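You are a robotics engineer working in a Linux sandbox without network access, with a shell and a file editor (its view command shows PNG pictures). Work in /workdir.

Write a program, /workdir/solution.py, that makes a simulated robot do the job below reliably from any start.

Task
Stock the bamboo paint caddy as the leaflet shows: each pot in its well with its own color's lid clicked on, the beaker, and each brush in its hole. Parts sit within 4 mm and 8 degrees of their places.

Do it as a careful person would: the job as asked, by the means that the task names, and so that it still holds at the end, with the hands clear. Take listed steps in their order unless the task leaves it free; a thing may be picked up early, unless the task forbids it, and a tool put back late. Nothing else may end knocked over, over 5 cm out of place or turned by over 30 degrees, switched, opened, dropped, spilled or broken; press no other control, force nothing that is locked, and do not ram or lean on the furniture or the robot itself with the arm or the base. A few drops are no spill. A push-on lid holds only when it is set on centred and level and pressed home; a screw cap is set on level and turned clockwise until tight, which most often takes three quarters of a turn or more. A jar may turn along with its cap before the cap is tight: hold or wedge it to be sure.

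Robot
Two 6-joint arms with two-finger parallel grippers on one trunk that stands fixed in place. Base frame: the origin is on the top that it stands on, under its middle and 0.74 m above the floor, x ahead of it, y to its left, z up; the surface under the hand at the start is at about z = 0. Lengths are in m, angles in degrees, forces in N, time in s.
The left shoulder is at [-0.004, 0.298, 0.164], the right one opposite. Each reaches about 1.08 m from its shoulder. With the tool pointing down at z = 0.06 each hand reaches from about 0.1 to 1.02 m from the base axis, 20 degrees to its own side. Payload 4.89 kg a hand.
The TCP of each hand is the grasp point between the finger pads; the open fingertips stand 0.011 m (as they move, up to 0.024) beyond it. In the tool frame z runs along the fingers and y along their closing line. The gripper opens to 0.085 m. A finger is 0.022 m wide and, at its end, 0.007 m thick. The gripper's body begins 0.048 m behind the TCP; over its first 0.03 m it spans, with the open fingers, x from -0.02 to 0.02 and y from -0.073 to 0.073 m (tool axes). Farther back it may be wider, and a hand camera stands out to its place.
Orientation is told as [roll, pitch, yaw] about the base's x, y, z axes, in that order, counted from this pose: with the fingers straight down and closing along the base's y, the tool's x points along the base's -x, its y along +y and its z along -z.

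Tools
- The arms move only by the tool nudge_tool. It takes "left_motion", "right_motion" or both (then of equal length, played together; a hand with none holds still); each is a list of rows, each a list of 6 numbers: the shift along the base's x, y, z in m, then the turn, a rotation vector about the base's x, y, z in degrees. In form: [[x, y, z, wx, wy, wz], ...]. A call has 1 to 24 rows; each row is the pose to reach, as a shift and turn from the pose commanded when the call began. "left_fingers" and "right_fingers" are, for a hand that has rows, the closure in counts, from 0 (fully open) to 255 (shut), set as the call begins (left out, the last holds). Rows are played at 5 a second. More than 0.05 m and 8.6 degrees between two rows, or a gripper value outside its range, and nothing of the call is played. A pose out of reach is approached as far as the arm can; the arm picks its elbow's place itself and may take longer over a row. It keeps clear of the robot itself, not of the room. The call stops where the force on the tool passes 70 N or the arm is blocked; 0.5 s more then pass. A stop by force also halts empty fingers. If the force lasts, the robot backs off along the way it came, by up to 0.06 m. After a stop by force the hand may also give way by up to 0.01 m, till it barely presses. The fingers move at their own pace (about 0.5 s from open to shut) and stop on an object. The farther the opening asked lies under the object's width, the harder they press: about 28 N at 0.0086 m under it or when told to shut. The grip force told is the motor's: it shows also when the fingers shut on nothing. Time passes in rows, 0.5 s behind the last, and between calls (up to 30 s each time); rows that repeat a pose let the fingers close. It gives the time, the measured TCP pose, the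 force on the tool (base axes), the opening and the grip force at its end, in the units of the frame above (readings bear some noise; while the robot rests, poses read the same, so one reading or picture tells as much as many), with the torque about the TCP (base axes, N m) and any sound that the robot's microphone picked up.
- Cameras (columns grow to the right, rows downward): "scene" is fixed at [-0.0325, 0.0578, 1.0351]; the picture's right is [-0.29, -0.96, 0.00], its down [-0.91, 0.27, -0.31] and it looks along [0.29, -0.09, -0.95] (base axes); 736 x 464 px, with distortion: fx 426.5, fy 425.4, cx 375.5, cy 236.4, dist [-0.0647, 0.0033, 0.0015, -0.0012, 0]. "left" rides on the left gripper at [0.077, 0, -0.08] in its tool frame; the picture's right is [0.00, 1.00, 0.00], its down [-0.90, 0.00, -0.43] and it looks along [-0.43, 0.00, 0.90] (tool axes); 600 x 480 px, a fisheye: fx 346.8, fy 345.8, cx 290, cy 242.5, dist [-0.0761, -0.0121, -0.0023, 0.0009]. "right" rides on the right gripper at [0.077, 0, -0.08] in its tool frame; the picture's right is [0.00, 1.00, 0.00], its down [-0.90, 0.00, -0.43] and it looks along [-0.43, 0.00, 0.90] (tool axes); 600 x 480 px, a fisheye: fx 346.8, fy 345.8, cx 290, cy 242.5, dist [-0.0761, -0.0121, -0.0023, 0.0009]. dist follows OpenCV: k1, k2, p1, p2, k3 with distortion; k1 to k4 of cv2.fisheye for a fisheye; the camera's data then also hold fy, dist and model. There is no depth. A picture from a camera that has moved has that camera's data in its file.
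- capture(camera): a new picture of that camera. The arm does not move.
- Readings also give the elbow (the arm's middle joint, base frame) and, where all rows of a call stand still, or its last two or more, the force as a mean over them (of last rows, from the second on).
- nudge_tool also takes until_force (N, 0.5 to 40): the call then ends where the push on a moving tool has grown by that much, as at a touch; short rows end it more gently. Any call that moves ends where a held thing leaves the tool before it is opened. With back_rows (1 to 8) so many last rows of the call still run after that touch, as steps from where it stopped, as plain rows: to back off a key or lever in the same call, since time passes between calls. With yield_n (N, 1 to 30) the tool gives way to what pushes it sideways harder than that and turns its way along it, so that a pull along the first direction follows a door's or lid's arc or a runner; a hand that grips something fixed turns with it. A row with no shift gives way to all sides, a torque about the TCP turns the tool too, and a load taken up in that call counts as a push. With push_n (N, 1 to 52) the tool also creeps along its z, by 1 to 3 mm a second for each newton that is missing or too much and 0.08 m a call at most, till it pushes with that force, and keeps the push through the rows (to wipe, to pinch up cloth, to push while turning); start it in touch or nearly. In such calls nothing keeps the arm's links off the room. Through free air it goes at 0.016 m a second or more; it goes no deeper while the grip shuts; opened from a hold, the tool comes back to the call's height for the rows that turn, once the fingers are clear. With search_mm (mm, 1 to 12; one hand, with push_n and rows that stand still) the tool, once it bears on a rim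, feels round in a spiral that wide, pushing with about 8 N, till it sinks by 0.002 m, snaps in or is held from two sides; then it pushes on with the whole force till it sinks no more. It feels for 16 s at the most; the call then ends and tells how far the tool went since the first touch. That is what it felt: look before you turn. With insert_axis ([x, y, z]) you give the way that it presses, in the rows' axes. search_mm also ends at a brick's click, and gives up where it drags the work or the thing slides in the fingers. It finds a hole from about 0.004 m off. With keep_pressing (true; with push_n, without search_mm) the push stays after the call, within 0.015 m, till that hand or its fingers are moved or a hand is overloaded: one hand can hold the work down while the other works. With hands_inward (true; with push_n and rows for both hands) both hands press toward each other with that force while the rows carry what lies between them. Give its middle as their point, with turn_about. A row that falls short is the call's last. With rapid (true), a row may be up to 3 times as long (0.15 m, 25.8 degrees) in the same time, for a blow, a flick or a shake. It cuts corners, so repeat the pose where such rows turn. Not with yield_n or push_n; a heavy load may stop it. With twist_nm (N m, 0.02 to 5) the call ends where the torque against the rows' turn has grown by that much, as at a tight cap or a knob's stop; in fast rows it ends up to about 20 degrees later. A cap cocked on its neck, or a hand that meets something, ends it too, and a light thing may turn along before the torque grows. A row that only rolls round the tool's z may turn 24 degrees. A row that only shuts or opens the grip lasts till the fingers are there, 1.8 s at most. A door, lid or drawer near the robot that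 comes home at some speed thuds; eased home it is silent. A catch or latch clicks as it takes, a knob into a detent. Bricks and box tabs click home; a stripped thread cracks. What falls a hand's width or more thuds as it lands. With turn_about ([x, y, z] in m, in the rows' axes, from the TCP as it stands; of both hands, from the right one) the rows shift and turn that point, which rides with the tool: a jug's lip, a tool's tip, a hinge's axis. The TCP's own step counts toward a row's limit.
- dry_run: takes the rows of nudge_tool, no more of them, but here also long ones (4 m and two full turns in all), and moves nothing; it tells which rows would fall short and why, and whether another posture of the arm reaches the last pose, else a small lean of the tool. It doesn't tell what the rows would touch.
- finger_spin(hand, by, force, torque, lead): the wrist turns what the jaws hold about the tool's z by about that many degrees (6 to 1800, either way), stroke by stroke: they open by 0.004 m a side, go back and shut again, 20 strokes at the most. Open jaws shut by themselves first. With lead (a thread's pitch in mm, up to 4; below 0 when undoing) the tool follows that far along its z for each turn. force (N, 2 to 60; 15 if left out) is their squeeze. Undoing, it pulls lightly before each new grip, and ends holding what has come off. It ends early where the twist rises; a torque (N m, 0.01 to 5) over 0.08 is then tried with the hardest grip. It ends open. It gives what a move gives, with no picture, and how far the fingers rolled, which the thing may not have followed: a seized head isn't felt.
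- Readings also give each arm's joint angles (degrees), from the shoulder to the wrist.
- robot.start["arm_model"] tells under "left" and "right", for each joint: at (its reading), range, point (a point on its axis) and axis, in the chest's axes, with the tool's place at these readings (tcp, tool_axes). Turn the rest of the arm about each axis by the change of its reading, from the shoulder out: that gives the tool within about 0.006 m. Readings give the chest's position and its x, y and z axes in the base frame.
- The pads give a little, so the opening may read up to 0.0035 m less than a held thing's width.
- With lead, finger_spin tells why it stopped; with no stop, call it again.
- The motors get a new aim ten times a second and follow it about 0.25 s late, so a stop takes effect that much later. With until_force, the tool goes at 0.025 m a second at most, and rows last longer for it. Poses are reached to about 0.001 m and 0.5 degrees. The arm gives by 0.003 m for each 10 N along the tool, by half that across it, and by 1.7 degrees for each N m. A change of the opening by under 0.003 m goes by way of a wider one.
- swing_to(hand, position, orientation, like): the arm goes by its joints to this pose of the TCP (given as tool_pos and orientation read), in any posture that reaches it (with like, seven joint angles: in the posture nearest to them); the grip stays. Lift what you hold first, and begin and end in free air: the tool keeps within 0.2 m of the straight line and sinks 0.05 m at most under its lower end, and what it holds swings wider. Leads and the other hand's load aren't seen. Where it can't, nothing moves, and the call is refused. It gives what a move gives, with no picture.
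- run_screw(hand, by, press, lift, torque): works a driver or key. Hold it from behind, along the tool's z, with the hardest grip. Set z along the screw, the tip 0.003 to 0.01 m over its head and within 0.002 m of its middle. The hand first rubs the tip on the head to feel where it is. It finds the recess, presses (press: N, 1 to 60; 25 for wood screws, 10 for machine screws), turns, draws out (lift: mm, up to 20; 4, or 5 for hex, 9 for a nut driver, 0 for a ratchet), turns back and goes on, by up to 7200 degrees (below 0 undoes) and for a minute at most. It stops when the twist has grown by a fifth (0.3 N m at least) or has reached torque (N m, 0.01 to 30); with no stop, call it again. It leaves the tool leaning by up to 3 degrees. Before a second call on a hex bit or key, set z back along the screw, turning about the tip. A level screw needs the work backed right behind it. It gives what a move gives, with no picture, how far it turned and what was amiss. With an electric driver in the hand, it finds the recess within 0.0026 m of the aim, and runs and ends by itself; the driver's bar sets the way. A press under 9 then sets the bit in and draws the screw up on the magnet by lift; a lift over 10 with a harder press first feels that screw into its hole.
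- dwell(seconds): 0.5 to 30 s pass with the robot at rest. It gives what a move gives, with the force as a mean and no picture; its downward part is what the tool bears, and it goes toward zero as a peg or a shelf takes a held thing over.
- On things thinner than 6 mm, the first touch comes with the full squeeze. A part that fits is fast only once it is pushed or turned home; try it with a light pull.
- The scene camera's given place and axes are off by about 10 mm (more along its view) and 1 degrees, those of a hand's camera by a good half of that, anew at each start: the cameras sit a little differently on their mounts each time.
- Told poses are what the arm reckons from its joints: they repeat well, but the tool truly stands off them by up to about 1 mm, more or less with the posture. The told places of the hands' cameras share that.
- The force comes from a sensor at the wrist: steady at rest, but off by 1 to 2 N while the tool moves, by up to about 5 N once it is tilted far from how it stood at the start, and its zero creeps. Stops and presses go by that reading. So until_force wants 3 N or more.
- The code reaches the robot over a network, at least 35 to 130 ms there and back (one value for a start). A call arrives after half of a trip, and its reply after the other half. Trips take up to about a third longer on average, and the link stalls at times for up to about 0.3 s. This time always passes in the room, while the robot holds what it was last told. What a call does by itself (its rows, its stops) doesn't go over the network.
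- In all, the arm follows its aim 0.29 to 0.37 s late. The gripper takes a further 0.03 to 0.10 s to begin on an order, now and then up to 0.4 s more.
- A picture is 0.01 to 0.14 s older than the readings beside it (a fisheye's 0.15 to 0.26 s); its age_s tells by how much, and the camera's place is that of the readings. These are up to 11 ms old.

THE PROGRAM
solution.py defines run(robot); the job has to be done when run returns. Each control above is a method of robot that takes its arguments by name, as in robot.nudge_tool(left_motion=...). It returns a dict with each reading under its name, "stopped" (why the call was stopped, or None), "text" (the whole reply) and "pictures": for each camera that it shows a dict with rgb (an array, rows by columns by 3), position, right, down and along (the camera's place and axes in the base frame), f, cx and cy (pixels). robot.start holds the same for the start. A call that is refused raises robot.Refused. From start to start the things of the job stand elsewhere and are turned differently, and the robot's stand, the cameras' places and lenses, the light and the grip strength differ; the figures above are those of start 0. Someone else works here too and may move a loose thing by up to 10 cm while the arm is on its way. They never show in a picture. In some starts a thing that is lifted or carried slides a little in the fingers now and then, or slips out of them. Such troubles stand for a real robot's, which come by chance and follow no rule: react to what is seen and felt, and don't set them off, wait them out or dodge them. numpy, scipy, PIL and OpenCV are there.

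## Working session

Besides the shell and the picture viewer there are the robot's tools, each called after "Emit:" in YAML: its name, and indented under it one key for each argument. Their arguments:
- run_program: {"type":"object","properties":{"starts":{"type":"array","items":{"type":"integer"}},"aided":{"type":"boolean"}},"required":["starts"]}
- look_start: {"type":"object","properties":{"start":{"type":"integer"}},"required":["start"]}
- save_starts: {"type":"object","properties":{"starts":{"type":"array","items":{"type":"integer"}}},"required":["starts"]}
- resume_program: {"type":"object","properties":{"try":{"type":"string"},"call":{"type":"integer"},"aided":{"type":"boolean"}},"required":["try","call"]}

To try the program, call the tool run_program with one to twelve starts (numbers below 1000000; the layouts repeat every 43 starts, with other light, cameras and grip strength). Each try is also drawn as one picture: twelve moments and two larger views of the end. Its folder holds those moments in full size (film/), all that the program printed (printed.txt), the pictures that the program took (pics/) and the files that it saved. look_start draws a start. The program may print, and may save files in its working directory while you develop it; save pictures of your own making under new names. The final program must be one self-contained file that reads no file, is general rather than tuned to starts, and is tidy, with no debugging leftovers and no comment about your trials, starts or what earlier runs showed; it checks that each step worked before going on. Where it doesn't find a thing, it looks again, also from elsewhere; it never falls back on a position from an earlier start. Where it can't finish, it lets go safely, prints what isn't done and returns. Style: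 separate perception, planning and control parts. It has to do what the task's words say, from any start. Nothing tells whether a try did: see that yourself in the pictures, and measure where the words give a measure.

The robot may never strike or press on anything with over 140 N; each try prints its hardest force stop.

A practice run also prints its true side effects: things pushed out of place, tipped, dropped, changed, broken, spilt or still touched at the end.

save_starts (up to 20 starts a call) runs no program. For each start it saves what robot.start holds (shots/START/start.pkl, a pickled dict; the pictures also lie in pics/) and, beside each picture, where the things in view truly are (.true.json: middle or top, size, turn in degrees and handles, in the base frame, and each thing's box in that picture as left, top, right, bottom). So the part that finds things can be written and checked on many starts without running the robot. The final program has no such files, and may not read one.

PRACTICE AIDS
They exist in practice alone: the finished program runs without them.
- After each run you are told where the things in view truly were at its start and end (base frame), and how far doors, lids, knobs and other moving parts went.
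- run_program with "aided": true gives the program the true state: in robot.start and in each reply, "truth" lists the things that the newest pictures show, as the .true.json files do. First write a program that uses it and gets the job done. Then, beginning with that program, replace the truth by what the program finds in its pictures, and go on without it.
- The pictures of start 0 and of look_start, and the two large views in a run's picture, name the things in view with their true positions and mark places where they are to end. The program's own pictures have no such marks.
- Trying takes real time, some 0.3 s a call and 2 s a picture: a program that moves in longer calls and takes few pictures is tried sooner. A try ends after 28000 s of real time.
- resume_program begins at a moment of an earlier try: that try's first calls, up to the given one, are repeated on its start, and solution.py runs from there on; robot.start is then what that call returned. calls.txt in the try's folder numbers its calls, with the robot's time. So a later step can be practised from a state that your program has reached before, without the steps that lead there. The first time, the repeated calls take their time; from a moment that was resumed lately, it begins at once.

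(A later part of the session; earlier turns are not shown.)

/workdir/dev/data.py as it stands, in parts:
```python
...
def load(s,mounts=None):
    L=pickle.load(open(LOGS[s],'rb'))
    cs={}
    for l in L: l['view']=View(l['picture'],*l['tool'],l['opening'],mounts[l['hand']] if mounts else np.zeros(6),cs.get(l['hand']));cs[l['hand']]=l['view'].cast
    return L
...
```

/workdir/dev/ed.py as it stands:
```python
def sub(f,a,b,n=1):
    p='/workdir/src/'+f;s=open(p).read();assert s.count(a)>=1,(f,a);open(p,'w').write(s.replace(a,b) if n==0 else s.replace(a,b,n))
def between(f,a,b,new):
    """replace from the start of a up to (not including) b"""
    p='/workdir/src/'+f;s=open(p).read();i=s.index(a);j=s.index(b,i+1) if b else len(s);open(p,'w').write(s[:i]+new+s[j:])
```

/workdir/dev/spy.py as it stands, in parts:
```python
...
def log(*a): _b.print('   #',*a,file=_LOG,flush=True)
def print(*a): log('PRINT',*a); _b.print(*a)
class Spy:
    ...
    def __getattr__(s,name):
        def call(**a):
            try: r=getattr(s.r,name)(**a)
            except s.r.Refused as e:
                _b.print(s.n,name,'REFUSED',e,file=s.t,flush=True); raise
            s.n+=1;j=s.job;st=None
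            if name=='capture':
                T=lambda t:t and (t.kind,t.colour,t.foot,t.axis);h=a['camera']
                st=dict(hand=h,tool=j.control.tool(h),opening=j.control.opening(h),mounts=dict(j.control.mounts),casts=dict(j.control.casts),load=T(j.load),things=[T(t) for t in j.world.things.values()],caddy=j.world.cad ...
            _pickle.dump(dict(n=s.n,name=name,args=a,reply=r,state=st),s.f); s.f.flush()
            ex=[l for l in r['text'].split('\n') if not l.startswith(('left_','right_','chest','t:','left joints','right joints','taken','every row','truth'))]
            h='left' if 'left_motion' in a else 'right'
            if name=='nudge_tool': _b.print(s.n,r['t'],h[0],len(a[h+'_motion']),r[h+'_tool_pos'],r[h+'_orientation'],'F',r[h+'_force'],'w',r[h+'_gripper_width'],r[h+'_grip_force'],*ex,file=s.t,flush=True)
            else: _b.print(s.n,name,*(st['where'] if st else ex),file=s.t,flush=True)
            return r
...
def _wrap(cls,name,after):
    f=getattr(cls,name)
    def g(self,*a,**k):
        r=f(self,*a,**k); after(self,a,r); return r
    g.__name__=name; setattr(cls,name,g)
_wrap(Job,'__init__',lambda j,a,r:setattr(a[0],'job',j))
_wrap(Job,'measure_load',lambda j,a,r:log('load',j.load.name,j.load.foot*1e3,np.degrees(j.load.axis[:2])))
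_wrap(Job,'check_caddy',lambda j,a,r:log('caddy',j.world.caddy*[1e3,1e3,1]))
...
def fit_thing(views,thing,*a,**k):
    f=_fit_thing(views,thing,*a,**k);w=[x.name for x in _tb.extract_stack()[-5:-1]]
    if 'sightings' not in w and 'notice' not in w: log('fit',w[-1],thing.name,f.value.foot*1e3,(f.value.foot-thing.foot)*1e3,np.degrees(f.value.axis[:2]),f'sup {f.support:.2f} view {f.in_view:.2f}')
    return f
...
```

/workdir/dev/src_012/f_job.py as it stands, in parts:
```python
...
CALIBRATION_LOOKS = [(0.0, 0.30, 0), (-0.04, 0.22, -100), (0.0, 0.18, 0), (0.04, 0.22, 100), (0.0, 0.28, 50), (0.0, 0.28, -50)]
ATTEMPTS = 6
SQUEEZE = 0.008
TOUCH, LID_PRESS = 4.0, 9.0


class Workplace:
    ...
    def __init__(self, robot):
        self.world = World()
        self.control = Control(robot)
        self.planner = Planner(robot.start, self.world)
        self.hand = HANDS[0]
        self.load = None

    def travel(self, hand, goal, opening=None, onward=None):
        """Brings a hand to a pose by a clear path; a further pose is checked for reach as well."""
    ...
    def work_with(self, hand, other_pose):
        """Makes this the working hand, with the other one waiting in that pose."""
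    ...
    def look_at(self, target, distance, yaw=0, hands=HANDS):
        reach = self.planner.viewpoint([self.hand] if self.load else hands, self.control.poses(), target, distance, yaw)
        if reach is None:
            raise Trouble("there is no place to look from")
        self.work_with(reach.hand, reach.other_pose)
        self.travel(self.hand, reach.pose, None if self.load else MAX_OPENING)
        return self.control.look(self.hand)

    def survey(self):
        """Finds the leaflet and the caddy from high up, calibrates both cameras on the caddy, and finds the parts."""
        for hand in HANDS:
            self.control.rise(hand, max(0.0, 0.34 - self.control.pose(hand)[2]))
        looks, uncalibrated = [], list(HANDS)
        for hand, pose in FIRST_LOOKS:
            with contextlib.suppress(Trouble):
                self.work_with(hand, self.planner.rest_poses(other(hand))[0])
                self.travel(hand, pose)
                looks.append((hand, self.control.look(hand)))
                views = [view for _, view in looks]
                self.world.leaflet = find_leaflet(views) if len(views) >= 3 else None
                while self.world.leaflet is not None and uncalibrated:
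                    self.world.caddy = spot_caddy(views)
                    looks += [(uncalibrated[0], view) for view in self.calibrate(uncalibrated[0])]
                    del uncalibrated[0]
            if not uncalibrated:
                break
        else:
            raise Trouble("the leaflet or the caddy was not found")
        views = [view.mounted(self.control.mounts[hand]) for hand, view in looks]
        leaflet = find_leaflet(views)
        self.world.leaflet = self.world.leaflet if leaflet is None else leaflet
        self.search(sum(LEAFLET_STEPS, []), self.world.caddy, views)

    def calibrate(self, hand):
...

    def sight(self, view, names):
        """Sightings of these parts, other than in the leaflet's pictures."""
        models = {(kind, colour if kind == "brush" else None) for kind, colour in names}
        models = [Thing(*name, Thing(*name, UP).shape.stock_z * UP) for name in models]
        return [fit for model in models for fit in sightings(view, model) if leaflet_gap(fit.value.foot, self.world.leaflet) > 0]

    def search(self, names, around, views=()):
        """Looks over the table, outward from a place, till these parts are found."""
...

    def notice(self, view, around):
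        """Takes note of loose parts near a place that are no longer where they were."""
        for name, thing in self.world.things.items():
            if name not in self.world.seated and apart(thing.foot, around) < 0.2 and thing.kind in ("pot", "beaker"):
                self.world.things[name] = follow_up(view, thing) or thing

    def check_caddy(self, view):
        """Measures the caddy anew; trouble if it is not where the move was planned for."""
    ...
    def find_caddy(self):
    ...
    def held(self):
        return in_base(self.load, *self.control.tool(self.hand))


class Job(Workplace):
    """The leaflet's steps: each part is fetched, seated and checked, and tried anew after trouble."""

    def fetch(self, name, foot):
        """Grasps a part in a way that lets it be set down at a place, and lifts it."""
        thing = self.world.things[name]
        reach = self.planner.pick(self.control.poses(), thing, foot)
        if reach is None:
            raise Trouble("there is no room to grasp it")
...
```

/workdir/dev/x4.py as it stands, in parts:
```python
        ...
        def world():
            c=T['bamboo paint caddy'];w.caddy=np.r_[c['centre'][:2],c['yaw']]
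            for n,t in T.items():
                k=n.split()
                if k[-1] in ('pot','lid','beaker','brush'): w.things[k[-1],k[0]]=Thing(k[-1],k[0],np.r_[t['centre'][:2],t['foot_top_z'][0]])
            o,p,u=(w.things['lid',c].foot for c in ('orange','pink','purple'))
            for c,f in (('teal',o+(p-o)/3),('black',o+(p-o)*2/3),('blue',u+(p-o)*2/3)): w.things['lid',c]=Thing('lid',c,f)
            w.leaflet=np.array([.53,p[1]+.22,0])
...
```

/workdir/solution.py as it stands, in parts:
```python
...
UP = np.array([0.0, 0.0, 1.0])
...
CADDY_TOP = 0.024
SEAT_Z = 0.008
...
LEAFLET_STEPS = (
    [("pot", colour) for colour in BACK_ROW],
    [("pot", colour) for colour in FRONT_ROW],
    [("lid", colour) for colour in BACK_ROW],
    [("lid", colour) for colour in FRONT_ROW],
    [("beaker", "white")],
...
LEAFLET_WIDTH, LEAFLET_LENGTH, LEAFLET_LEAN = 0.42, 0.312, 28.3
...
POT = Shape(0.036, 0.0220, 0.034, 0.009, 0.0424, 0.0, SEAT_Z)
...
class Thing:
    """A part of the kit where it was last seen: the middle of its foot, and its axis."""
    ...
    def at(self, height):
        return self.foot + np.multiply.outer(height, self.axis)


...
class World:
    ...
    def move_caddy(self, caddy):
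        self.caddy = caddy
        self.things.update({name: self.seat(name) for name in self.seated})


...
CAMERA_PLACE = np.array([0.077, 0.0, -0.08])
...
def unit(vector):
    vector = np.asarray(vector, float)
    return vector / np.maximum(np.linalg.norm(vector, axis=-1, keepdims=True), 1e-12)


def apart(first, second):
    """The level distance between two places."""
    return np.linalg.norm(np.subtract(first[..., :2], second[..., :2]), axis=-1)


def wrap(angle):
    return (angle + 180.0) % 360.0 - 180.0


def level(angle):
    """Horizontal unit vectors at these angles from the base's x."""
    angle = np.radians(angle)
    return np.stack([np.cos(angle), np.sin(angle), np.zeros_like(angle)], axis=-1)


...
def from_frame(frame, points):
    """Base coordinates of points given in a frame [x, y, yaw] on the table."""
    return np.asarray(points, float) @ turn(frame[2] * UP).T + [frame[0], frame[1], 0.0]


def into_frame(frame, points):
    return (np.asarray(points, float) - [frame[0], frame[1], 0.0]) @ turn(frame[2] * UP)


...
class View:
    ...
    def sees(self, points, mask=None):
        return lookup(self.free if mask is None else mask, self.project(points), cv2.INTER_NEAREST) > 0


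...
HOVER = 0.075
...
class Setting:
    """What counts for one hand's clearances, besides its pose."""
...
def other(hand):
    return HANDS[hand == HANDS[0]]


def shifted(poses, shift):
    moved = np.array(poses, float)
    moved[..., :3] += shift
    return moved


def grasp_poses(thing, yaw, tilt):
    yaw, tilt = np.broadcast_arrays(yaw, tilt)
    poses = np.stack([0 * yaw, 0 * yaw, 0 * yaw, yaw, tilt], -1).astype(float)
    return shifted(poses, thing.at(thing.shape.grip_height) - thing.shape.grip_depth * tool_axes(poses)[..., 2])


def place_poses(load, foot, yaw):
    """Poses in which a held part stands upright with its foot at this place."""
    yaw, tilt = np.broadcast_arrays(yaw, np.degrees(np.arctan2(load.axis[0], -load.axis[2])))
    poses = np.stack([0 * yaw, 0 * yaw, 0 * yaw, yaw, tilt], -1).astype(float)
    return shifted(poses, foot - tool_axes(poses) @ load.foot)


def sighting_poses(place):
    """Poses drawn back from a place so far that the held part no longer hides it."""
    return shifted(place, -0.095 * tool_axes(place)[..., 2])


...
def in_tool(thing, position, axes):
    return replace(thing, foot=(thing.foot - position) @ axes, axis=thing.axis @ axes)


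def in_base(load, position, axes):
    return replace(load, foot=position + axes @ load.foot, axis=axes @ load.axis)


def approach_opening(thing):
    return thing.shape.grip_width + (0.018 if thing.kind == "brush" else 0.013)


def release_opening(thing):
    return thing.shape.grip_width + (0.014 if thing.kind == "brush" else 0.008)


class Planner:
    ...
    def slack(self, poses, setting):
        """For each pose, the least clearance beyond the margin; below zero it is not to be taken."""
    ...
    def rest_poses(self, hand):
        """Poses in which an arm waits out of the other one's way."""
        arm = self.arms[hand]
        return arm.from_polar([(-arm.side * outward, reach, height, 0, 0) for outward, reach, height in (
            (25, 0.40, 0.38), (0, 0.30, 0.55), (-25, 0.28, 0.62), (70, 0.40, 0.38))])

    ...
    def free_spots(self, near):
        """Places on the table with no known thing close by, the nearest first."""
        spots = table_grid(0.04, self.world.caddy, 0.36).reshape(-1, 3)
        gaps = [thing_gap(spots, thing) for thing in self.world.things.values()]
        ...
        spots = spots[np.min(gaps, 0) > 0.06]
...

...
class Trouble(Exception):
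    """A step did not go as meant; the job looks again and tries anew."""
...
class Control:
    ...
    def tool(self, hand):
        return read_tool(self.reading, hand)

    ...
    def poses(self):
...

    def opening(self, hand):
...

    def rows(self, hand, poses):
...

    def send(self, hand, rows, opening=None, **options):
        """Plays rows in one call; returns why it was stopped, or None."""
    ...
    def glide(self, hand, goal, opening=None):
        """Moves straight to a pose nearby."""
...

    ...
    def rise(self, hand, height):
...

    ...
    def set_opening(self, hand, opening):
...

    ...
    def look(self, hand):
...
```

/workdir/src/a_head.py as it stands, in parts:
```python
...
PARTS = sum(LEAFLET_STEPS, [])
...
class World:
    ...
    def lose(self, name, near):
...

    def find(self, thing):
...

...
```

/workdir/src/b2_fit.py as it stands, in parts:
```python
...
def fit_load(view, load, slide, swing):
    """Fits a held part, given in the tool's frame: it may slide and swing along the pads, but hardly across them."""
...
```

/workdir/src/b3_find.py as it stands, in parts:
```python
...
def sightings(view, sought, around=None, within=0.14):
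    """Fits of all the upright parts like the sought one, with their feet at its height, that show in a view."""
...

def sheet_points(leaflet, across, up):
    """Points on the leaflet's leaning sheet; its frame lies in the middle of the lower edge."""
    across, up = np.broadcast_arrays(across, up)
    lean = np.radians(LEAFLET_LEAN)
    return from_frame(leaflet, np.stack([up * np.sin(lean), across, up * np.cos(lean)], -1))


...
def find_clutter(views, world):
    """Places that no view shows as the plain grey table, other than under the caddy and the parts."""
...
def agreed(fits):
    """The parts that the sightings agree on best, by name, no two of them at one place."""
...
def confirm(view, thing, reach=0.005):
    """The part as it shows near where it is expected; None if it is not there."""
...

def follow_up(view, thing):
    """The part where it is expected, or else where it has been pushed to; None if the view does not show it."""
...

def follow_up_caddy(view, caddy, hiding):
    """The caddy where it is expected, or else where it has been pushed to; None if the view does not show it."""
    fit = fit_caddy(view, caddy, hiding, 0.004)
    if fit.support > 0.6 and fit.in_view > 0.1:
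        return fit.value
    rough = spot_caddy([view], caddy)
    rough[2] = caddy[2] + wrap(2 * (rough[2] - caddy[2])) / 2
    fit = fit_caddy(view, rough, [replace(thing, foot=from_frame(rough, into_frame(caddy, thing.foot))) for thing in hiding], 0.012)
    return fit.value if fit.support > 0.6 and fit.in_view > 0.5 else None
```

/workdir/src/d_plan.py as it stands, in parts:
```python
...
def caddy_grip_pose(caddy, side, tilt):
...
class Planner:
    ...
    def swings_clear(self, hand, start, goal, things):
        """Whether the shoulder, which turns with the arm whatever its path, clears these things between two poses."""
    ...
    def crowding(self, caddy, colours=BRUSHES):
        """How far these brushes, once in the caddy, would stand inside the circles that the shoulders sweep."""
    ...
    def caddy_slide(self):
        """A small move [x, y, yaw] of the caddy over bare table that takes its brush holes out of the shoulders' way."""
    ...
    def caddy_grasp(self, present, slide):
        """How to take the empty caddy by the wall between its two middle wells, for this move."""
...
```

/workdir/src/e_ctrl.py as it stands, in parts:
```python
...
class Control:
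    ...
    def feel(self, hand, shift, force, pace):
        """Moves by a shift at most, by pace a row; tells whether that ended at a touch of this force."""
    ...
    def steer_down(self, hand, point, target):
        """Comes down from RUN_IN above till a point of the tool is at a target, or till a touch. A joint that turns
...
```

```bash
cd /workdir/dev; python - <<'EOF'
from ed import *
sub('f_job.py','''ATTEMPTS = 6
SQUEEZE = 0.008
TOUCH, LID_PRESS = 4.0, 9.0
''','''ATTEMPTS = 10
SQUEEZE = 0.008
TOUCH, LID_PRESS, CADDY_DRAG = 4.0, 9.0, 20.0
HOLE_TRIES = 0.0012 * np.array([(0, 0), (0, 0), (1, 0), (-1, 0), (0, 1), (0, -1), (2, 0), (-2, 0), (1, 1), (-1, -1), (1, -1), (-1, 1)])
''')
sub('f_job.py','''        self.search(sum(LEAFLET_STEPS, []), self.world.caddy, views)
''','''        self.take_stock(views)
''')
between('f_job.py','    def sight(self','    def notice','''    def sweep(self, around, views):
        """Yields ever new views of the table, outward from a place, and adds them to these."""
        targets = from_frame(self.world.leaflet, [(x, y, 0) for x in (-0.40, -0.20, 0.0) for y in (-0.4, -0.2, 0.0, 0.2, 0.4)])
        targets = sorted(targets, key=lambda target: apart(target, around))
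        for yaw, target in itertools.product((0, 70), [around * [1, 1, 0]] + targets):
            if yaw or sum(view.sees(target) and unit(view.eye - target)[2] > 0.85 for view in views) < 2:
                with contextlib.suppress(Trouble):
                    views.append(self.look_at(target, 0.36, yaw))
                    yield views[-1]

    def take_stock(self, views):
        """Looks over the table till all the parts are found."""
        fits = [fit for view in views for fit in stock_sightings(view, PARTS, self.world.leaflet)]
        more_views = self.sweep(self.world.caddy, views)
        while len(agreed(fits)) < len(PARTS) and (view := next(more_views, None)):
            fits += stock_sightings(view, PARTS, self.world.leaflet)
        self.world.things.update(agreed(fits))
        for name in PARTS - self.world.things.keys():
            self.world.lose(name, self.world.caddy)
        self.world.clutter = find_clutter(views, self.world)

    def relocate(self, name):
        """Looks for a lost part, however it stands or lies; tells whether it was found."""
        tried = []
        for view in self.sweep(self.world.lost[name], []):
            for place in likely_places(view, name, self.world):
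                if sum(apart(place, old) < 0.025 for old in tried) < 2:
                    tried.append(place)
                    found = fit_anyhow(self.look_round(place, 25 * (len(tried) % 3 - 1)), name, place, self.world)
                    if found is not None:
                        self.world.find(found)
                        return True
        return False

    def look_round(self, place, yaw):
        """Views of a place from near by and from several sides."""
        views = []
        for side in (-70, 0, 70):
            with contextlib.suppress(Trouble):
                views.append(self.look_at(place, 0.22, yaw + side))
        return views

''')
between('f_job.py','class Job(Workplace)',None,'''class Handling(Workplace):
    """Takes things up and sets them down."""

    def slide_caddy(self, slide):
        """Draws the empty caddy a little way over the table."""
        reach = self.planner.caddy_grasp(self.control.poses(), slide)
        if reach is None:
            raise Trouble("there is no room to grasp the caddy")
        hand, before = reach.hand, self.world.caddy
        self.work_with(hand, reach.other_pose)
        self.travel(hand, shifted(reach.pose, HOVER * UP), CADDY_OPENING, reach.pose)
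        self.check_caddy(self.control.look(hand))
        start, end = (caddy_grip_pose(self.world.caddy + share * slide, reach.pose[3] - before[2], reach.pose[4]) for share in (0, 1))
        try:
            if self.control.feel(hand, (start - self.control.pose(hand))[:3], 6.0, 0.005):
                raise Trouble("the fingers met something on their way down")
            self.control.set_opening(hand, CADDY_WALL - 2 * SQUEEZE)
            self.control.send(hand, self.control.rows(hand, np.linspace(start, end, 20)), until_force=CADDY_DRAG)
            self.world.move_caddy(self.world.caddy + wrap(self.control.pose(hand) - start)[[0, 1, 3]])
        finally:
            self.control.set_opening(hand, CADDY_OPENING - 0.006)
            self.control.rise(hand, HOVER)
        self.find_caddy()

    def fetch(self, thing, reach):
        """Grasps a part and lifts it."""
        hand = reach.hand
        self.work_with(hand, reach.other_pose)
        self.travel(hand, shifted(reach.pose, HOVER * UP), approach_opening(thing), reach.pose)
        if thing.fallen:
            self.world.lose(thing.name, thing.middle)
        else:
            thing = self.close_in(thing, reach)
        pick = grasp_poses(thing, *reach.pose[3:])
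        if self.control.feel(hand, (pick - self.control.pose(hand))[:3], 6.0, 0.005):
            raise Trouble("the fingers met something on their way down")
        self.control.set_opening(hand, thing.shape.grip_width - SQUEEZE)
        self.load = between_pads(in_tool(thing, *self.control.tool(hand)))
        self.check_grip()
        self.control.rise(hand, HOVER)

    def close_in(self, thing, reach):
        """Looks at a standing part from above it, comes down close and looks again; returns it as it is then."""
        hand = reach.hand
        view = self.control.look(hand)
        self.notice(view, thing.foot)
        found = follow_up(view, thing)
        if found is None:
            self.world.lose(thing.name, thing.foot)
            raise Trouble("it is not where it was")
        self.world.find(found)
        pick = grasp_poses(found, *reach.pose[3:])
        setting = Setting(hand, reach.other_pose, approach_opening(thing), ignore=(thing.name,), close_up=True)
        if apart(found.foot, thing.foot) > 0.012 or self.planner.slack(pick, setting)[0] < -0.001:
            raise Trouble("it needs another approach")
        self.control.glide(hand, shifted(pick, 0.028 * UP))
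        fit = fit_thing([self.control.look(hand)], found, 0.003)
        if fit.support < 0.5 or apart(fit.value.foot, found.foot) > 0.004:
            raise Trouble("it moved while the hand came down")
        return fit.value

    def check_grip(self):
        if abs(self.control.opening(self.hand) - self.load.shape.grip_width) > 0.0055:
            self.world.lose(self.load.name, self.held().middle)
            self.load = None
            raise Trouble("the fingers do not hold it")

    def measure_load(self, view):
        self.check_grip()
        fit = follow_up_load(view, self.load)
        if fit.support < 0.45:
            raise Trouble("it cannot be made out in the fingers")
        self.load = fit.value

    def carry(self, foot):
        """Brings the held part to where both it and a place are in view; returns the pose that sets it down there."""
        reach = self.planner.place(self.hand, self.control.poses(), self.load, foot)
        if reach is None:
            raise Trouble("there is no room to set it down")
        self.work_with(self.hand, reach.other_pose)
        self.travel(self.hand, sighting_poses(reach.pose), onward=reach.pose)
        return reach.pose

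    def touch_down(self, foot, yaw, lead, pace=0.002):
        """Lowers the held part toward a place, over the lead by feel; returns how far short of it the touch came."""
        above = place_poses(self.load, foot + (lead + RUN_IN) * UP, yaw)
        if apart(above, self.control.pose(self.hand)) > 0.006:
            self.control.glide(self.hand, place_poses(self.load, foot + HOVER * UP, yaw))
        self.control.glide(self.hand, above)
        self.control.steer_down(self.hand, self.load.foot, foot + lead * UP)
        touched = self.control.feel(self.hand, -(lead + 0.008) * UP, TOUCH, pace)
        self.check_grip()
        if not touched:
            raise Trouble("it meets nothing where it should")
        return self.held().foot[2] - foot[2]

    def seat(self):
        """Sets the held part into its well or hole, or clicks the held lid onto its pot."""
        name = self.load.name
        yaw = self.carry(self.world.seat(name).foot)[3]
        view = self.control.look(self.hand)
        self.measure_load(view)
        self.check_caddy(view)
        if self.load.kind == "lid":
            self.click_on(view, yaw)
        else:
            self.insert(yaw)
        self.world.find(self.world.seat(name))
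        self.release()

    def insert(self, yaw):
        """A brush that meets the caddy's top tells by that where its foot is, and then tries round about."""
        foot = self.world.seat(self.load.name).foot
        for ahead, aside in HOLE_TRIES if self.load.kind == "brush" else HOLE_TRIES[:1]:
            short = self.touch_down(foot + ahead * level(yaw) + aside * level(yaw + 90), yaw, CADDY_TOP - SEAT_Z + 0.007)
            if short < 0.007:
                return
            if self.load.kind == "brush" and abs(short + SEAT_Z - CADDY_TOP) < 0.007:
                self.load = with_foot_at(self.load, *self.control.tool(self.hand), CADDY_TOP)
        raise Trouble("it does not go home")

    def click_on(self, view, yaw):
        foot = self.world.seat(self.load.name).foot
        pot = confirm(view, self.world.seat(("pot", self.load.colour)), 0.003)
        if pot is not None:
            foot[:2] = pot.at(POT.height)[:2]
        clicks = self.control.clicks
        if self.touch_down(foot, yaw, 0.011, 0.001) > 0.004 and self.control.clicks == clicks:
            raise Trouble("it does not sit on its pot")
        self.control.feel(self.hand, -0.006 * UP, LID_PRESS, 0.001)
        if self.control.clicks == clicks and self.held().foot[2] > foot[2] + 0.001:
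            raise Trouble("it does not click")
        self.pressed_home.add(self.load.name)

    def set_down(self, foot):
        """Stands or lays the held part at a place outside the caddy."""
        pose = self.carry(foot)
        self.control.glide(self.hand, shifted(pose, HOVER * UP))
        self.let_go(HOVER + 0.01)

    def let_go(self, depth):
        """Lowers the held part till it rests on something, and opens the hand."""
        self.control.feel(self.hand, -depth * UP, TOUCH, 0.003)
        self.world.lose(self.load.name, self.held().middle)
        self.release()

    def release(self):
        opening, self.load = release_opening(self.load), None
        self.control.set_opening(self.hand, opening)
        self.control.rise(self.hand, HOVER)

    def back_off(self):
        """Lifts the working hand clear after trouble, and finds out whether it still holds its part."""
        with contextlib.suppress(Trouble):
            if self.load:
                self.check_grip()
        setting = Setting(self.hand, self.control.pose(other(self.hand)), self.control.opening(self.hand), self.load,
                          (self.load.name,) if self.load else ())
        lifts = np.arange(0.0, 0.12, 0.02)
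        clear = self.planner.slack(shifted(np.tile(self.control.pose(self.hand), (len(lifts), 1)), np.outer(lifts, UP)), setting)
        with contextlib.suppress(Trouble):
            self.control.rise(self.hand, lifts[np.minimum(clear, 0).argmax()])


class Job(Handling):
    """The leaflet's steps: each part is fetched, seated and checked, and tried anew after trouble."""

    def work(self):
        self.survey()
        self.make_room()
        for name in self.order():
            self.stock(name)
        for name in self.review():
            self.stock(name)

    def make_room(self):
        slide = self.planner.caddy_slide()
        try:
            if slide.any():
                self.slide_caddy(slide)
        except Trouble as trouble:
            print(f"caddy: {trouble}")
            self.back_off()

    def order(self):
        """The leaflet's order; among the brushes, one that would be in a shoulder's way comes last."""
        return sorted(PARTS, key=lambda name: name[0] == "brush" and self.planner.crowding(self.world.caddy, name[1:]))

    def stock(self, name):
        kind, colour = name
        if kind == "lid" and ("pot", colour) not in self.world.seated:
            return
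        origin = [self.world.things[name].foot] if name in self.world.things else []
        for attempt in range(ATTEMPTS):
            self.planner.variety = 1.5 * max(0, attempt - 2)
            if name in self.world.lost and not self.load and not self.relocate(name):
                print(f"{colour} {kind}: it was not found")
                return
            try:
                if self.advance(name):
                    self.world.seated.add(name)
                    return
            except Trouble as trouble:
                print(f"{colour} {kind}: {trouble}")
                self.back_off()
        self.put_away(origin)

    def advance(self, name):
        """Brings a part to its seat, or to a place from which that can be done; tells whether it is seated then."""
        if self.load is None:
            thing = self.world.things[name]
            if self.is_seated(thing):
                return True
            reach = self.planner.pick(self.control.poses(), thing, self.world.seat(name).foot)
            if reach is None:
                self.relay(thing)
                return False
            self.fetch(thing, reach)
        self.seat()
        if not self.is_seated(confirm(self.control.look(self.hand), self.world.seat(name), 0.003)):
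            self.world.lose(name, self.world.seat(name).foot)
            raise Trouble("it does not show in its place")
        return True

    def is_seated(self, thing):
        if thing is None or thing.kind == "lid" and thing.name not in self.pressed_home:
            return False
        return thing.lean < 5 and np.linalg.norm(thing.middle - self.world.seat(thing.name).middle) < 0.003

    def relay(self, thing):
        """Moves a part to a free place; one that can be stood up there must be within reach of its seat from there."""
        present, seat = self.control.poses(), self.world.seat(thing.name).foot
        for spot in self.planner.free_spots(thing.foot)[:40:2]:
            reach = self.planner.pick(present, thing, spot, final=False)
            if reach and (thing.kind == "brush" or self.planner.pick(present, Thing(*thing.name, spot), seat)):
                self.fetch(thing, reach)
                self.set_down(spot)
                return
        raise Trouble("neither hand can bring it to its place")

    def put_away(self, places):
        """Sets down what the hand still holds: at one of these places, else at a free one, else right below."""
        for place in places + list(self.planner.free_spots(self.control.pose(self.hand))[:3]):
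            try:
                if self.load:
                    self.set_down(place)
            except Trouble:
                self.back_off()
        if self.load:
            self.let_go(self.held().foot[2] + 0.01)

    def review(self):
        """Looks over the stocked caddy; returns the parts that do not show in their places."""
        doubtful = [(kind, colour) for kind, colour in self.order() if (kind, colour) in self.world.seated
                    and not (kind == "pot" and ("lid", colour) in self.world.seated)]
        self.planner.variety = 0.0
        for yaw in (0, 0, 60, -60, 100):
            with contextlib.suppress(Trouble):
                if doubtful:
                    view = self.look_at(self.world.seat(doubtful[0]).middle, 0.26, yaw)
                    self.check_caddy(view)
                    doubtful = [name for name in doubtful if not self.is_seated(confirm(view, self.world.seat(name), 0.003))]
        for name in doubtful:
            self.world.lose(name, self.world.seat(name).foot)
            yield name

    def clear_hands(self):
        for hand in (self.hand, other(self.hand)):
            for pose in self.planner.rest_poses(hand):
                with contextlib.suppress(Trouble):
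                    if self.planner.swings_clear(hand, self.control.pose(hand), pose, self.world.things.values()):
                        self.travel(hand, pose)
                        break


def run(robot):
    job = Job(robot)
    try:
        job.work()
    except Trouble as trouble:
        print(f"Stopped: {trouble}")
    job.clear_hands()
    missing = [f"{colour} {kind}" for kind, colour in PARTS if (kind, colour) not in job.world.seated]
    print("Not done: " + ", ".join(missing) if missing else "The caddy is stocked.")
''')
sub('f_job.py','        self.load = None\n','        self.load = None\n        self.pressed_home = set()\n')
sub('b3_find.py','def sheet_points','''def stock_sightings(view, names, leaflet):
    """Sightings of parts like these as they stand in stock, other than in the leaflet's pictures."""
    models = {(kind, colour if kind == "brush" else None) for kind, colour in names}
    models = [Thing(*name, Thing(*name, UP).shape.stock_z * UP) for name in models]
    return [fit for model in models for fit in sightings(view, model) if into_frame(leaflet, fit.value.foot)[0] < 0
            or abs(into_frame(leaflet, fit.value.foot)[1]) > LEAFLET_WIDTH / 2]


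def sheet_points''')
sub('b3_find.py','def follow_up_caddy','''def follow_up_load(view, load):
    """Fits the held part; that it has slid in the fingers is believed only if the picture is clearly for it."""
    best = fit_load(view, load, 0.0005, 0.4)
    for slide, swing in ((0.003, 4.0), (0.008, 12.0)):
        if best.support < 0.9:
            fit = fit_load(view, load, slide, swing)
            best = fit if fit.support > best.support + 0.1 else best
    return best


def between_pads(load):
    """A part, given in the tool's frame, as the closing pads centre and align it."""
    along_pads = np.array([1.0, 0.0, 1.0])
    axis = unit(load.axis * along_pads)
    return Thing(*load.name, load.at(load.shape.grip_height) * along_pads - load.shape.grip_height * axis, axis)


def with_foot_at(load, position, axes, height):
    """The held part, moved along the camera's line of sight till its foot is at a height that was felt."""
    sight = load.foot - CAMERA_PLACE
    return replace(load, foot=load.foot + sight * (height - in_base(load, position, axes).foot[2]) / (axes @ sight)[2])


def follow_up_caddy''')
open('/workdir/src/b4_fallen.py','w').write('''def likely_places(view, name, world):
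    fits = [fit for fit in stock_sightings(view, [name], world.leaflet) if fit.value.name == name]
    seated = confirm(view, world.seat(name), 0.006)
    return ([seated.middle] if seated else []) + [fit.value.middle for fit in fits]


def fit_anyhow(views, name, place, world):
    shape = Thing(*name, place).shape
    fit = fit_thing(views, Thing(*name, place - shape.height / 2 * UP), 0.005)
    return fit.value if fit.support > 0.6 else None


''')
s=open('spy.py').read()
s=s.replace("_wrap(Job,'measure_load',lambda j,a,r:log('load',j.load.name,j.load.foot*1e3,np.degrees(j.load.axis[:2])))","""_wrap(Job,'touch_down',lambda j,a,r:log('touch',j.load.name,'short %.1f'%(r*1e3),'off',(j.held().foot-a[0])[:2]*1e3))
_wrap(Job,'relocate',lambda j,a,r:log('RELOCATE',a,j.world.things.get(a[0])))
_ful=follow_up_load
def follow_up_load(view,load):
    f=_ful(view,load);log('load',load.name,'moved',(f.value.foot-load.foot)*1e3,np.degrees(f.value.axis-load.axis)[:2],'tilt %.1f sup %.2f'%(np.degrees(np.arctan2(f.value.axis[0],-f.value.axis[2])),f.support));return f""")
s=s.replace("'every row','truth')","'every row','truth','head pan')").replace("*ex,file","*[x[:90] for x in ex],file")
open('spy.py','w').write(s)
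EOF
grep -n "leaflet_gap" ../src/*.py | head; cd ..; sh dev/mk.sh; python -c "
import solution"; python -m pyflakes solution.py 2>&1 | head -5
```

```text
../src/d_plan.py:19:def leaflet_gap(points, leaflet):
../src/d_plan.py:199:            gaps.append(leaflet_gap(centres, self.world.leaflet) - FURNITURE_MARGIN - margin)
1931 solution.py
python3.13: No module named pyflakes
```

```bash
cd /workdir; ls; wc -l src/*.py solution.py; df -h /workdir | tail -1
```

```text
dev
pics
runs
shots
solution.py
src
start0
   244 src/a_head.py
    88 src/b1_view.py
   235 src/b2_fit.py
   258 src/b3_find.py
    12 src/b4_fallen.py
    94 src/c_kin.py
   372 src/d_plan.py
   126 src/e_ctrl.py
   451 src/f_job.py
  1931 solution.py
  3811 total
/dev/vda        252G  4.6G   77G   6% /
```

```bash
cd /workdir; cat src/a_head.py src/e_ctrl.py
```

```text
"""Stock the bamboo paint caddy as its leaflet shows.

Parts of this file:
  the kit and the robot   what the leaflet asks for, and the sizes of things
  perception              finds and measures things in the hand cameras' pictures
  planning                arm kinematics, clearances, choice of grasps and paths
  control                 motions, grips and guarded presses
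  the job                 the leaflet's steps, each one checked
Lengths are in metres and angles in degrees, in the base frame unless told otherwise.
"""
import contextlib
import copy
import functools
import itertools
from dataclasses import dataclass, field, replace

import cv2
import numpy as np
from scipy.ndimage import gaussian_filter, gaussian_filter1d, maximum_filter
from scipy.optimize import least_squares
from scipy.sparse.csgraph import dijkstra
from scipy.spatial import KDTree
from scipy.spatial.transform import Rotation

# ======================================================================================
# The kit and the robot
# ======================================================================================

UP = np.array([0.0, 0.0, 1.0])
HANDS = ("left", "right")

# The caddy's own frame has x toward the brush holes and y toward the beaker's row.
CADDY_HALF = np.array([0.155, 0.073])
CADDY_TOP = 0.024
SEAT_Z = 0.008
SEATS = {
    ("pot", "blue"): (-0.124, 0.034, 0.0196),
    ("pot", "teal"): (-0.059, 0.034, 0.0196),
    ("pot", "black"): (0.006, 0.034, 0.0196),
    ("beaker", "white"): (0.074, 0.034, 0.0230),
    ("pot", "yellow"): (-0.124, -0.038, 0.0196),
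    ("pot", "orange"): (-0.059, -0.038, 0.0196),
    ("pot", "pink"): (0.006, -0.038, 0.0196),
    ("pot", "purple"): (0.071, -0.038, 0.0196),
    ("brush", "red"): (0.134, 0.046, 0.00565),
    ("brush", "green"): (0.134, 0.0, 0.00565),
    ("brush", "blue"): (0.134, -0.046, 0.00565),
}
BACK_ROW = ("black", "teal", "blue")
FRONT_ROW = ("purple", "pink", "orange", "yellow")
PAINTS = BACK_ROW + FRONT_ROW
LEAFLET_STEPS = (
    [("pot", colour) for colour in BACK_ROW],
    [("pot", colour) for colour in FRONT_ROW],
    [("lid", colour) for colour in BACK_ROW],
    [("lid", colour) for colour in FRONT_ROW],
    [("beaker", "white")],
    [("brush", colour) for colour in ("blue", "green", "red")],
)
PARTS = sum(LEAFLET_STEPS, [])

WOOD_HUE = 33
PAINT_HUES = {"orange": 20, "yellow": 52, "teal": 186, "blue": 220, "purple": 258, "pink": 337}
BRUSH_HUES = {"red": 2, "green": 123, "blue": 229}

# Lines that show on the parts, as (height above the foot, radius).
POT_PAINT, POT_RIM, POT_FOOT = [(0.0360, 0.0200), (0.0285, 0.0191)], (0.0355, 0.0209), (0.001, 0.0170)
LID_SIDE = [(0.0, 0.0249), (0.0073, 0.0251)]
BEAKER_RIM, BEAKER_WALL = (0.0625, 0.0260), [(0.0, 0.0208), (0.060, 0.0267)]
BRUSH_HANDLE, BRUSH_HEAD = [(0.0, 0.0035), (0.004, 0.0044), (0.012, 0.0049), (0.068, 0.0062)], 0.0497

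LEAFLET_WIDTH, LEAFLET_LENGTH, LEAFLET_LEAN = 0.42, 0.312, 28.3
LEAFLET_PICTURE = (-0.101, 0.052)


@dataclass(frozen=True)
class Shape:
    """A round part: its size, where the fingers take it, and the heights of its foot."""
    height: float
    foot_radius: float
    radius: float
    grip_height: float
    grip_depth: float
    grip_width: float
    stock_z: float
    seated_z: float


POT = Shape(0.036, 0.0170, 0.0220, 0.034, 0.009, 0.0424, 0.0, SEAT_Z)
LID = Shape(0.0083, 0.0255, 0.0255, 0.004, 0.011, 0.0512, 0.0197, 0.0387)
BEAKER = Shape(0.062, 0.0210, 0.0270, 0.056, 0.004, 0.0536, 0.0, SEAT_Z)
BRUSHES = {
    "red": Shape(0.150, 0.005, 0.0090, 0.103, 0.009, 0.0144, 0.006, SEAT_Z),
    "green": Shape(0.140, 0.005, 0.0065, 0.093, 0.009, 0.0120, 0.006, SEAT_Z),
    "blue": Shape(0.130, 0.005, 0.0065, 0.083, 0.009, 0.0120, 0.006, SEAT_Z),
}


@dataclass(frozen=True)
class Thing:
    """A part of the kit where it was last seen: the middle of its foot, and its axis."""
    kind: str
    colour: str
    foot: np.ndarray
    axis: np.ndarray = field(default_factory=UP.copy)
    fallen: bool = False

    @property
    def name(self):
        return self.kind, self.colour

    @property
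    def shape(self):
        return {"pot": POT, "lid": LID, "beaker": BEAKER}.get(self.kind) or BRUSHES[self.colour]

    @property
    def middle(self):
        return self.at(self.shape.height / 2)

    @property
    def lean(self):
        return np.degrees(np.arccos(np.clip(self.axis[2], -1, 1)))

    def at(self, height):
        return self.foot + np.multiply.outer(height, self.axis)

    def rims(self, count=12, margin=0.0):
        """Points round both ends."""
        ends = ((0.0, self.shape.foot_radius), (self.shape.height, self.shape.radius))
        return np.vstack([circle(self.at(height), self.axis, radius + margin, count)[0] for height, radius in ends])


@dataclass
class World:
    """What has been found so far; the caddy and the leaflet are frames [x, y, yaw].
    For a part that is lost, it holds the place near which to look for it."""
    things: dict = field(default_factory=dict)
    caddy: np.ndarray = None
    leaflet: np.ndarray = None
    seated: set = field(default_factory=set)
    lost: dict = field(default_factory=dict)
    clutter: np.ndarray = None

    def lose(self, name, near):
        self.things.pop(name, None)
        self.seated.discard(name)
        self.lost[name] = near * [1, 1, 0]

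    def find(self, thing):
        self.things[thing.name] = thing
        self.lost.pop(thing.name, None)

    def seat(self, name):
        """The part as it is to sit in the caddy."""
        kind, colour = name
        x, y, _ = SEATS["pot" if kind == "lid" else kind, colour]
        part = Thing(kind, colour, np.zeros(3))
        return replace(part, foot=from_frame(self.caddy, [x, y, part.shape.seated_z]))

    def move_caddy(self, caddy):
        self.caddy = caddy
        self.things.update({name: self.seat(name) for name in self.seated})


MAX_OPENING = 0.085
TOOL_DOWN = np.diag([-1.0, 1.0, -1.0])
CAMERA_PLACE = np.array([0.077, 0.0, -0.08])
CAMERA_AXES = Rotation.from_euler("y", -25.5, degrees=True).as_matrix() @ np.array(
    [[0.0, -1.0, 0.0], [1.0, 0.0, 0.0], [0.0, 0.0, 1.0]])


def unit(vector):
    vector = np.asarray(vector, float)
    return vector / np.maximum(np.linalg.norm(vector, axis=-1, keepdims=True), 1e-12)


def apart(first, second):
    """The level distance between two places."""
    return np.linalg.norm(np.subtract(first[..., :2], second[..., :2]), axis=-1)


def wrap(angle):
    return (angle + 180.0) % 360.0 - 180.0


def level(angle):
    """Horizontal unit vectors at these angles from the base's x."""
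    angle = np.radians(angle)
    return np.stack([np.cos(angle), np.sin(angle), np.zeros_like(angle)], axis=-1)


def bearing(vector):
    return np.degrees(np.arctan2(vector[..., 1], vector[..., 0]))


def turn(rotation_vector):
    return Rotation.from_rotvec(rotation_vector, degrees=True).as_matrix()


def tool_axes(poses):
    """Tool axes of poses [x, y, z, yaw, tilt]; the tilt is about the fingers' closing line."""
    poses = np.asarray(poses, float)
    angles = poses[..., [4, 3]].reshape(-1, 2)
    axes = Rotation.from_euler("yz", angles, degrees=True).as_matrix() @ TOOL_DOWN
    return axes.reshape(poses.shape[:-1] + (3, 3))


def read_tool(reading, hand):
    """Position and axes of a tool as a reading tells them."""
    angles = reading[hand + "_orientation"]
    axes = Rotation.from_euler("xyz", angles, degrees=True).as_matrix() @ TOOL_DOWN
    return np.array(reading[hand + "_tool_pos"], float), axes


def from_frame(frame, points):
    """Base coordinates of points given in a frame [x, y, yaw] on the table."""
    return np.asarray(points, float) @ turn(frame[2] * UP).T + [frame[0], frame[1], 0.0]


def into_frame(frame, points):
    return (np.asarray(points, float) - [frame[0], frame[1], 0.0]) @ turn(frame[2] * UP)


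def in_tool(thing, position, axes):
    return replace(thing, foot=(thing.foot - position) @ axes, axis=thing.axis @ axes)


def in_base(load, position, axes):
    return replace(load, foot=position + axes @ load.foot, axis=axes @ load.axis)


def fingertip_reach(opening):
    """How far the fingertips stand beyond the TCP."""
    return 0.024 - 0.013 * (opening / MAX_OPENING) ** 3


def circle(centre, axis, radius, count):
    """Points round a circle, and the outward direction at each."""
    first = unit(np.cross(axis, [0.0, 1.0, 0.0] if abs(axis[1]) < 0.9 else UP))
    angles = np.linspace(0, 2 * np.pi, count, endpoint=False)[:, None]
    outward = np.cos(angles) * first + np.sin(angles) * np.cross(axis, first)
    return centre + radius * outward, outward


# ======================================================================================
# Control
# ======================================================================================

ROW_SHIFT, ROW_TURN, MAX_ROWS = 0.040, 7.5, 24
RUN_IN = 0.016


class Trouble(Exception):
    """A step did not go as meant; the job looks again and tries anew."""


def paced(leg):
    """The poses of a leg spaced into rows, with a gentle start and end."""
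    steps = np.diff(leg, axis=0)
    effort = np.maximum(np.linalg.norm(steps[:, :3], axis=1) / ROW_SHIFT, np.linalg.norm(steps[:, 3:], axis=1) / ROW_TURN)
    covered = np.r_[0, np.cumsum(effort)]
    ramp = [0.3, 0.7] if covered[-1] > 1 else [0.5]
    speeds = np.r_[ramp, np.ones(max(0, int(np.ceil(covered[-1] - 2)))), ramp[::-1]]
    marks = covered[-1] * np.cumsum(speeds) / speeds.sum()
    return np.stack([np.interp(marks, covered, column) for column in leg.T], -1)


class Control:
    """Drives the arms and the grippers, and takes the pictures."""

    def __init__(self, robot):
        self.robot = robot
        self.reading = robot.start
        self.mounts = {hand: np.zeros(6) for hand in HANDS}
        self.casts = {}
        self.at_rest = True
        self.clicks = 0

    def tool(self, hand):
        return read_tool(self.reading, hand)

    def pose(self, hand):
        _, tilt, yaw = self.reading[hand + "_orientation"]
        return np.r_[self.reading[hand + "_tool_pos"], yaw, tilt]

    def poses(self):
        return {hand: self.pose(hand) for hand in HANDS}

    def opening(self, hand):
        return self.reading[hand + "_gripper_width"]

    def rows(self, hand, poses):
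        position, axes = self.tool(hand)
        turns = Rotation.from_matrix(tool_axes(poses) @ axes.T).as_rotvec(degrees=True)
        for row in range(1, len(turns)):
            if np.linalg.norm(turns[row] - turns[row - 1]) > 180:
                turns[row] -= 360 * unit(turns[row])
        return np.c_[poses[:, :3] - position, turns]

    def send(self, hand, rows, opening=None, **options):
        """Plays rows in one call; returns why it was stopped, or None."""
        rows = np.asarray(rows, float)
        options[hand + "_motion"] = rows.tolist()
        if opening is not None:
            options[hand + "_fingers"] = int(np.clip(round(255 * (1 - opening / MAX_OPENING)), 0, 255))
        try:
            self.reading = self.robot.nudge_tool(**options)
        except self.robot.Refused as refusal:
            raise Trouble(f"a move was refused: {refusal}") from refusal
        self.at_rest = len(rows) > 1 and np.allclose(rows[-3:], rows[-1]) and not self.reading["stopped"]
        self.clicks += any(sound in self.reading["text"].partition("heard:")[2] for sound in ("snap", "click"))
        return self.reading["stopped"]

    def follow(self, hand, legs, opening=None):
        """Moves through free air along these legs and comes to rest at their end."""
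        poses = np.vstack([paced(leg) for leg in legs] + [legs[-1][-1]] * 2)
        for part in np.array_split(poses, -(-len(poses) // (MAX_ROWS - 1))):
            stopped = self.send(hand, self.rows(hand, part), opening)
            if stopped:
                raise Trouble(stopped)
            miss = self.rows(hand, part[-1:])[0]
            if np.linalg.norm(miss[:3]) > 0.012 or np.linalg.norm(miss[3:]) > 4:
                raise Trouble(f"the {hand} hand fell short of its pose")

    def glide(self, hand, goal, opening=None):
        """Moves straight to a pose nearby."""
        start = self.pose(hand)
        start[3] = goal[3] + wrap(start[3] - goal[3])
        self.follow(hand, [np.array([start, goal])], opening)

    def rise(self, hand, height):
        self.glide(hand, shifted(self.pose(hand), height * UP))

    def feel(self, hand, shift, force, pace):
        """Moves by a shift at most, by pace a row; tells whether that ended at a touch of this force."""
        shares = np.linspace(0, 1, min(MAX_ROWS, int(np.linalg.norm(shift) / pace) + 1) + 1)[1:]
        return self.send(hand, np.outer(shares, np.r_[shift, 0, 0, 0]), until_force=force) is not None

    def steer_down(self, hand, point, target):
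        """Comes down from RUN_IN above till a point of the tool is at a target, or till a touch. A joint that turns
        back overshoots, so what the arm leaves over is worked off on the way down, and only in part at each step."""
        for height in np.linspace(RUN_IN, 0.0, 5)[1:]:
            position, axes = self.tool(hand)
            miss = target + height * UP - position - axes @ point
            share = 0.6 * (np.linalg.norm(miss[:2]) > 0.00035)
            if (share or not height) and self.feel(hand, miss * [share, share, 1.0], 6.0, 0.006):
                return

    def set_opening(self, hand, opening):
        self.send(hand, np.zeros((2, 6)), opening)

    def in_reach(self, hand, legs):
        """Asks the robot whether it would get all along these legs."""
        poses = np.vstack(legs)
        poses = poses[np.unique(np.linspace(0, len(poses) - 1, MAX_ROWS).round().astype(int))]
        try:
            answer = self.robot.dry_run(**{hand + "_motion": self.rows(hand, poses).tolist()})
        except self.robot.Refused:
            return False
        return "fall short" not in answer["text"]

    def look(self, hand):
        if not self.at_rest:
            self.send(hand, np.zeros((2, 6)))
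        picture = self.robot.capture(camera=hand)["pictures"][hand]
        view = View(picture, *self.tool(hand), self.opening(hand), self.mounts[hand], self.casts.get(hand))
        self.casts[hand] = view.cast
        return view
```

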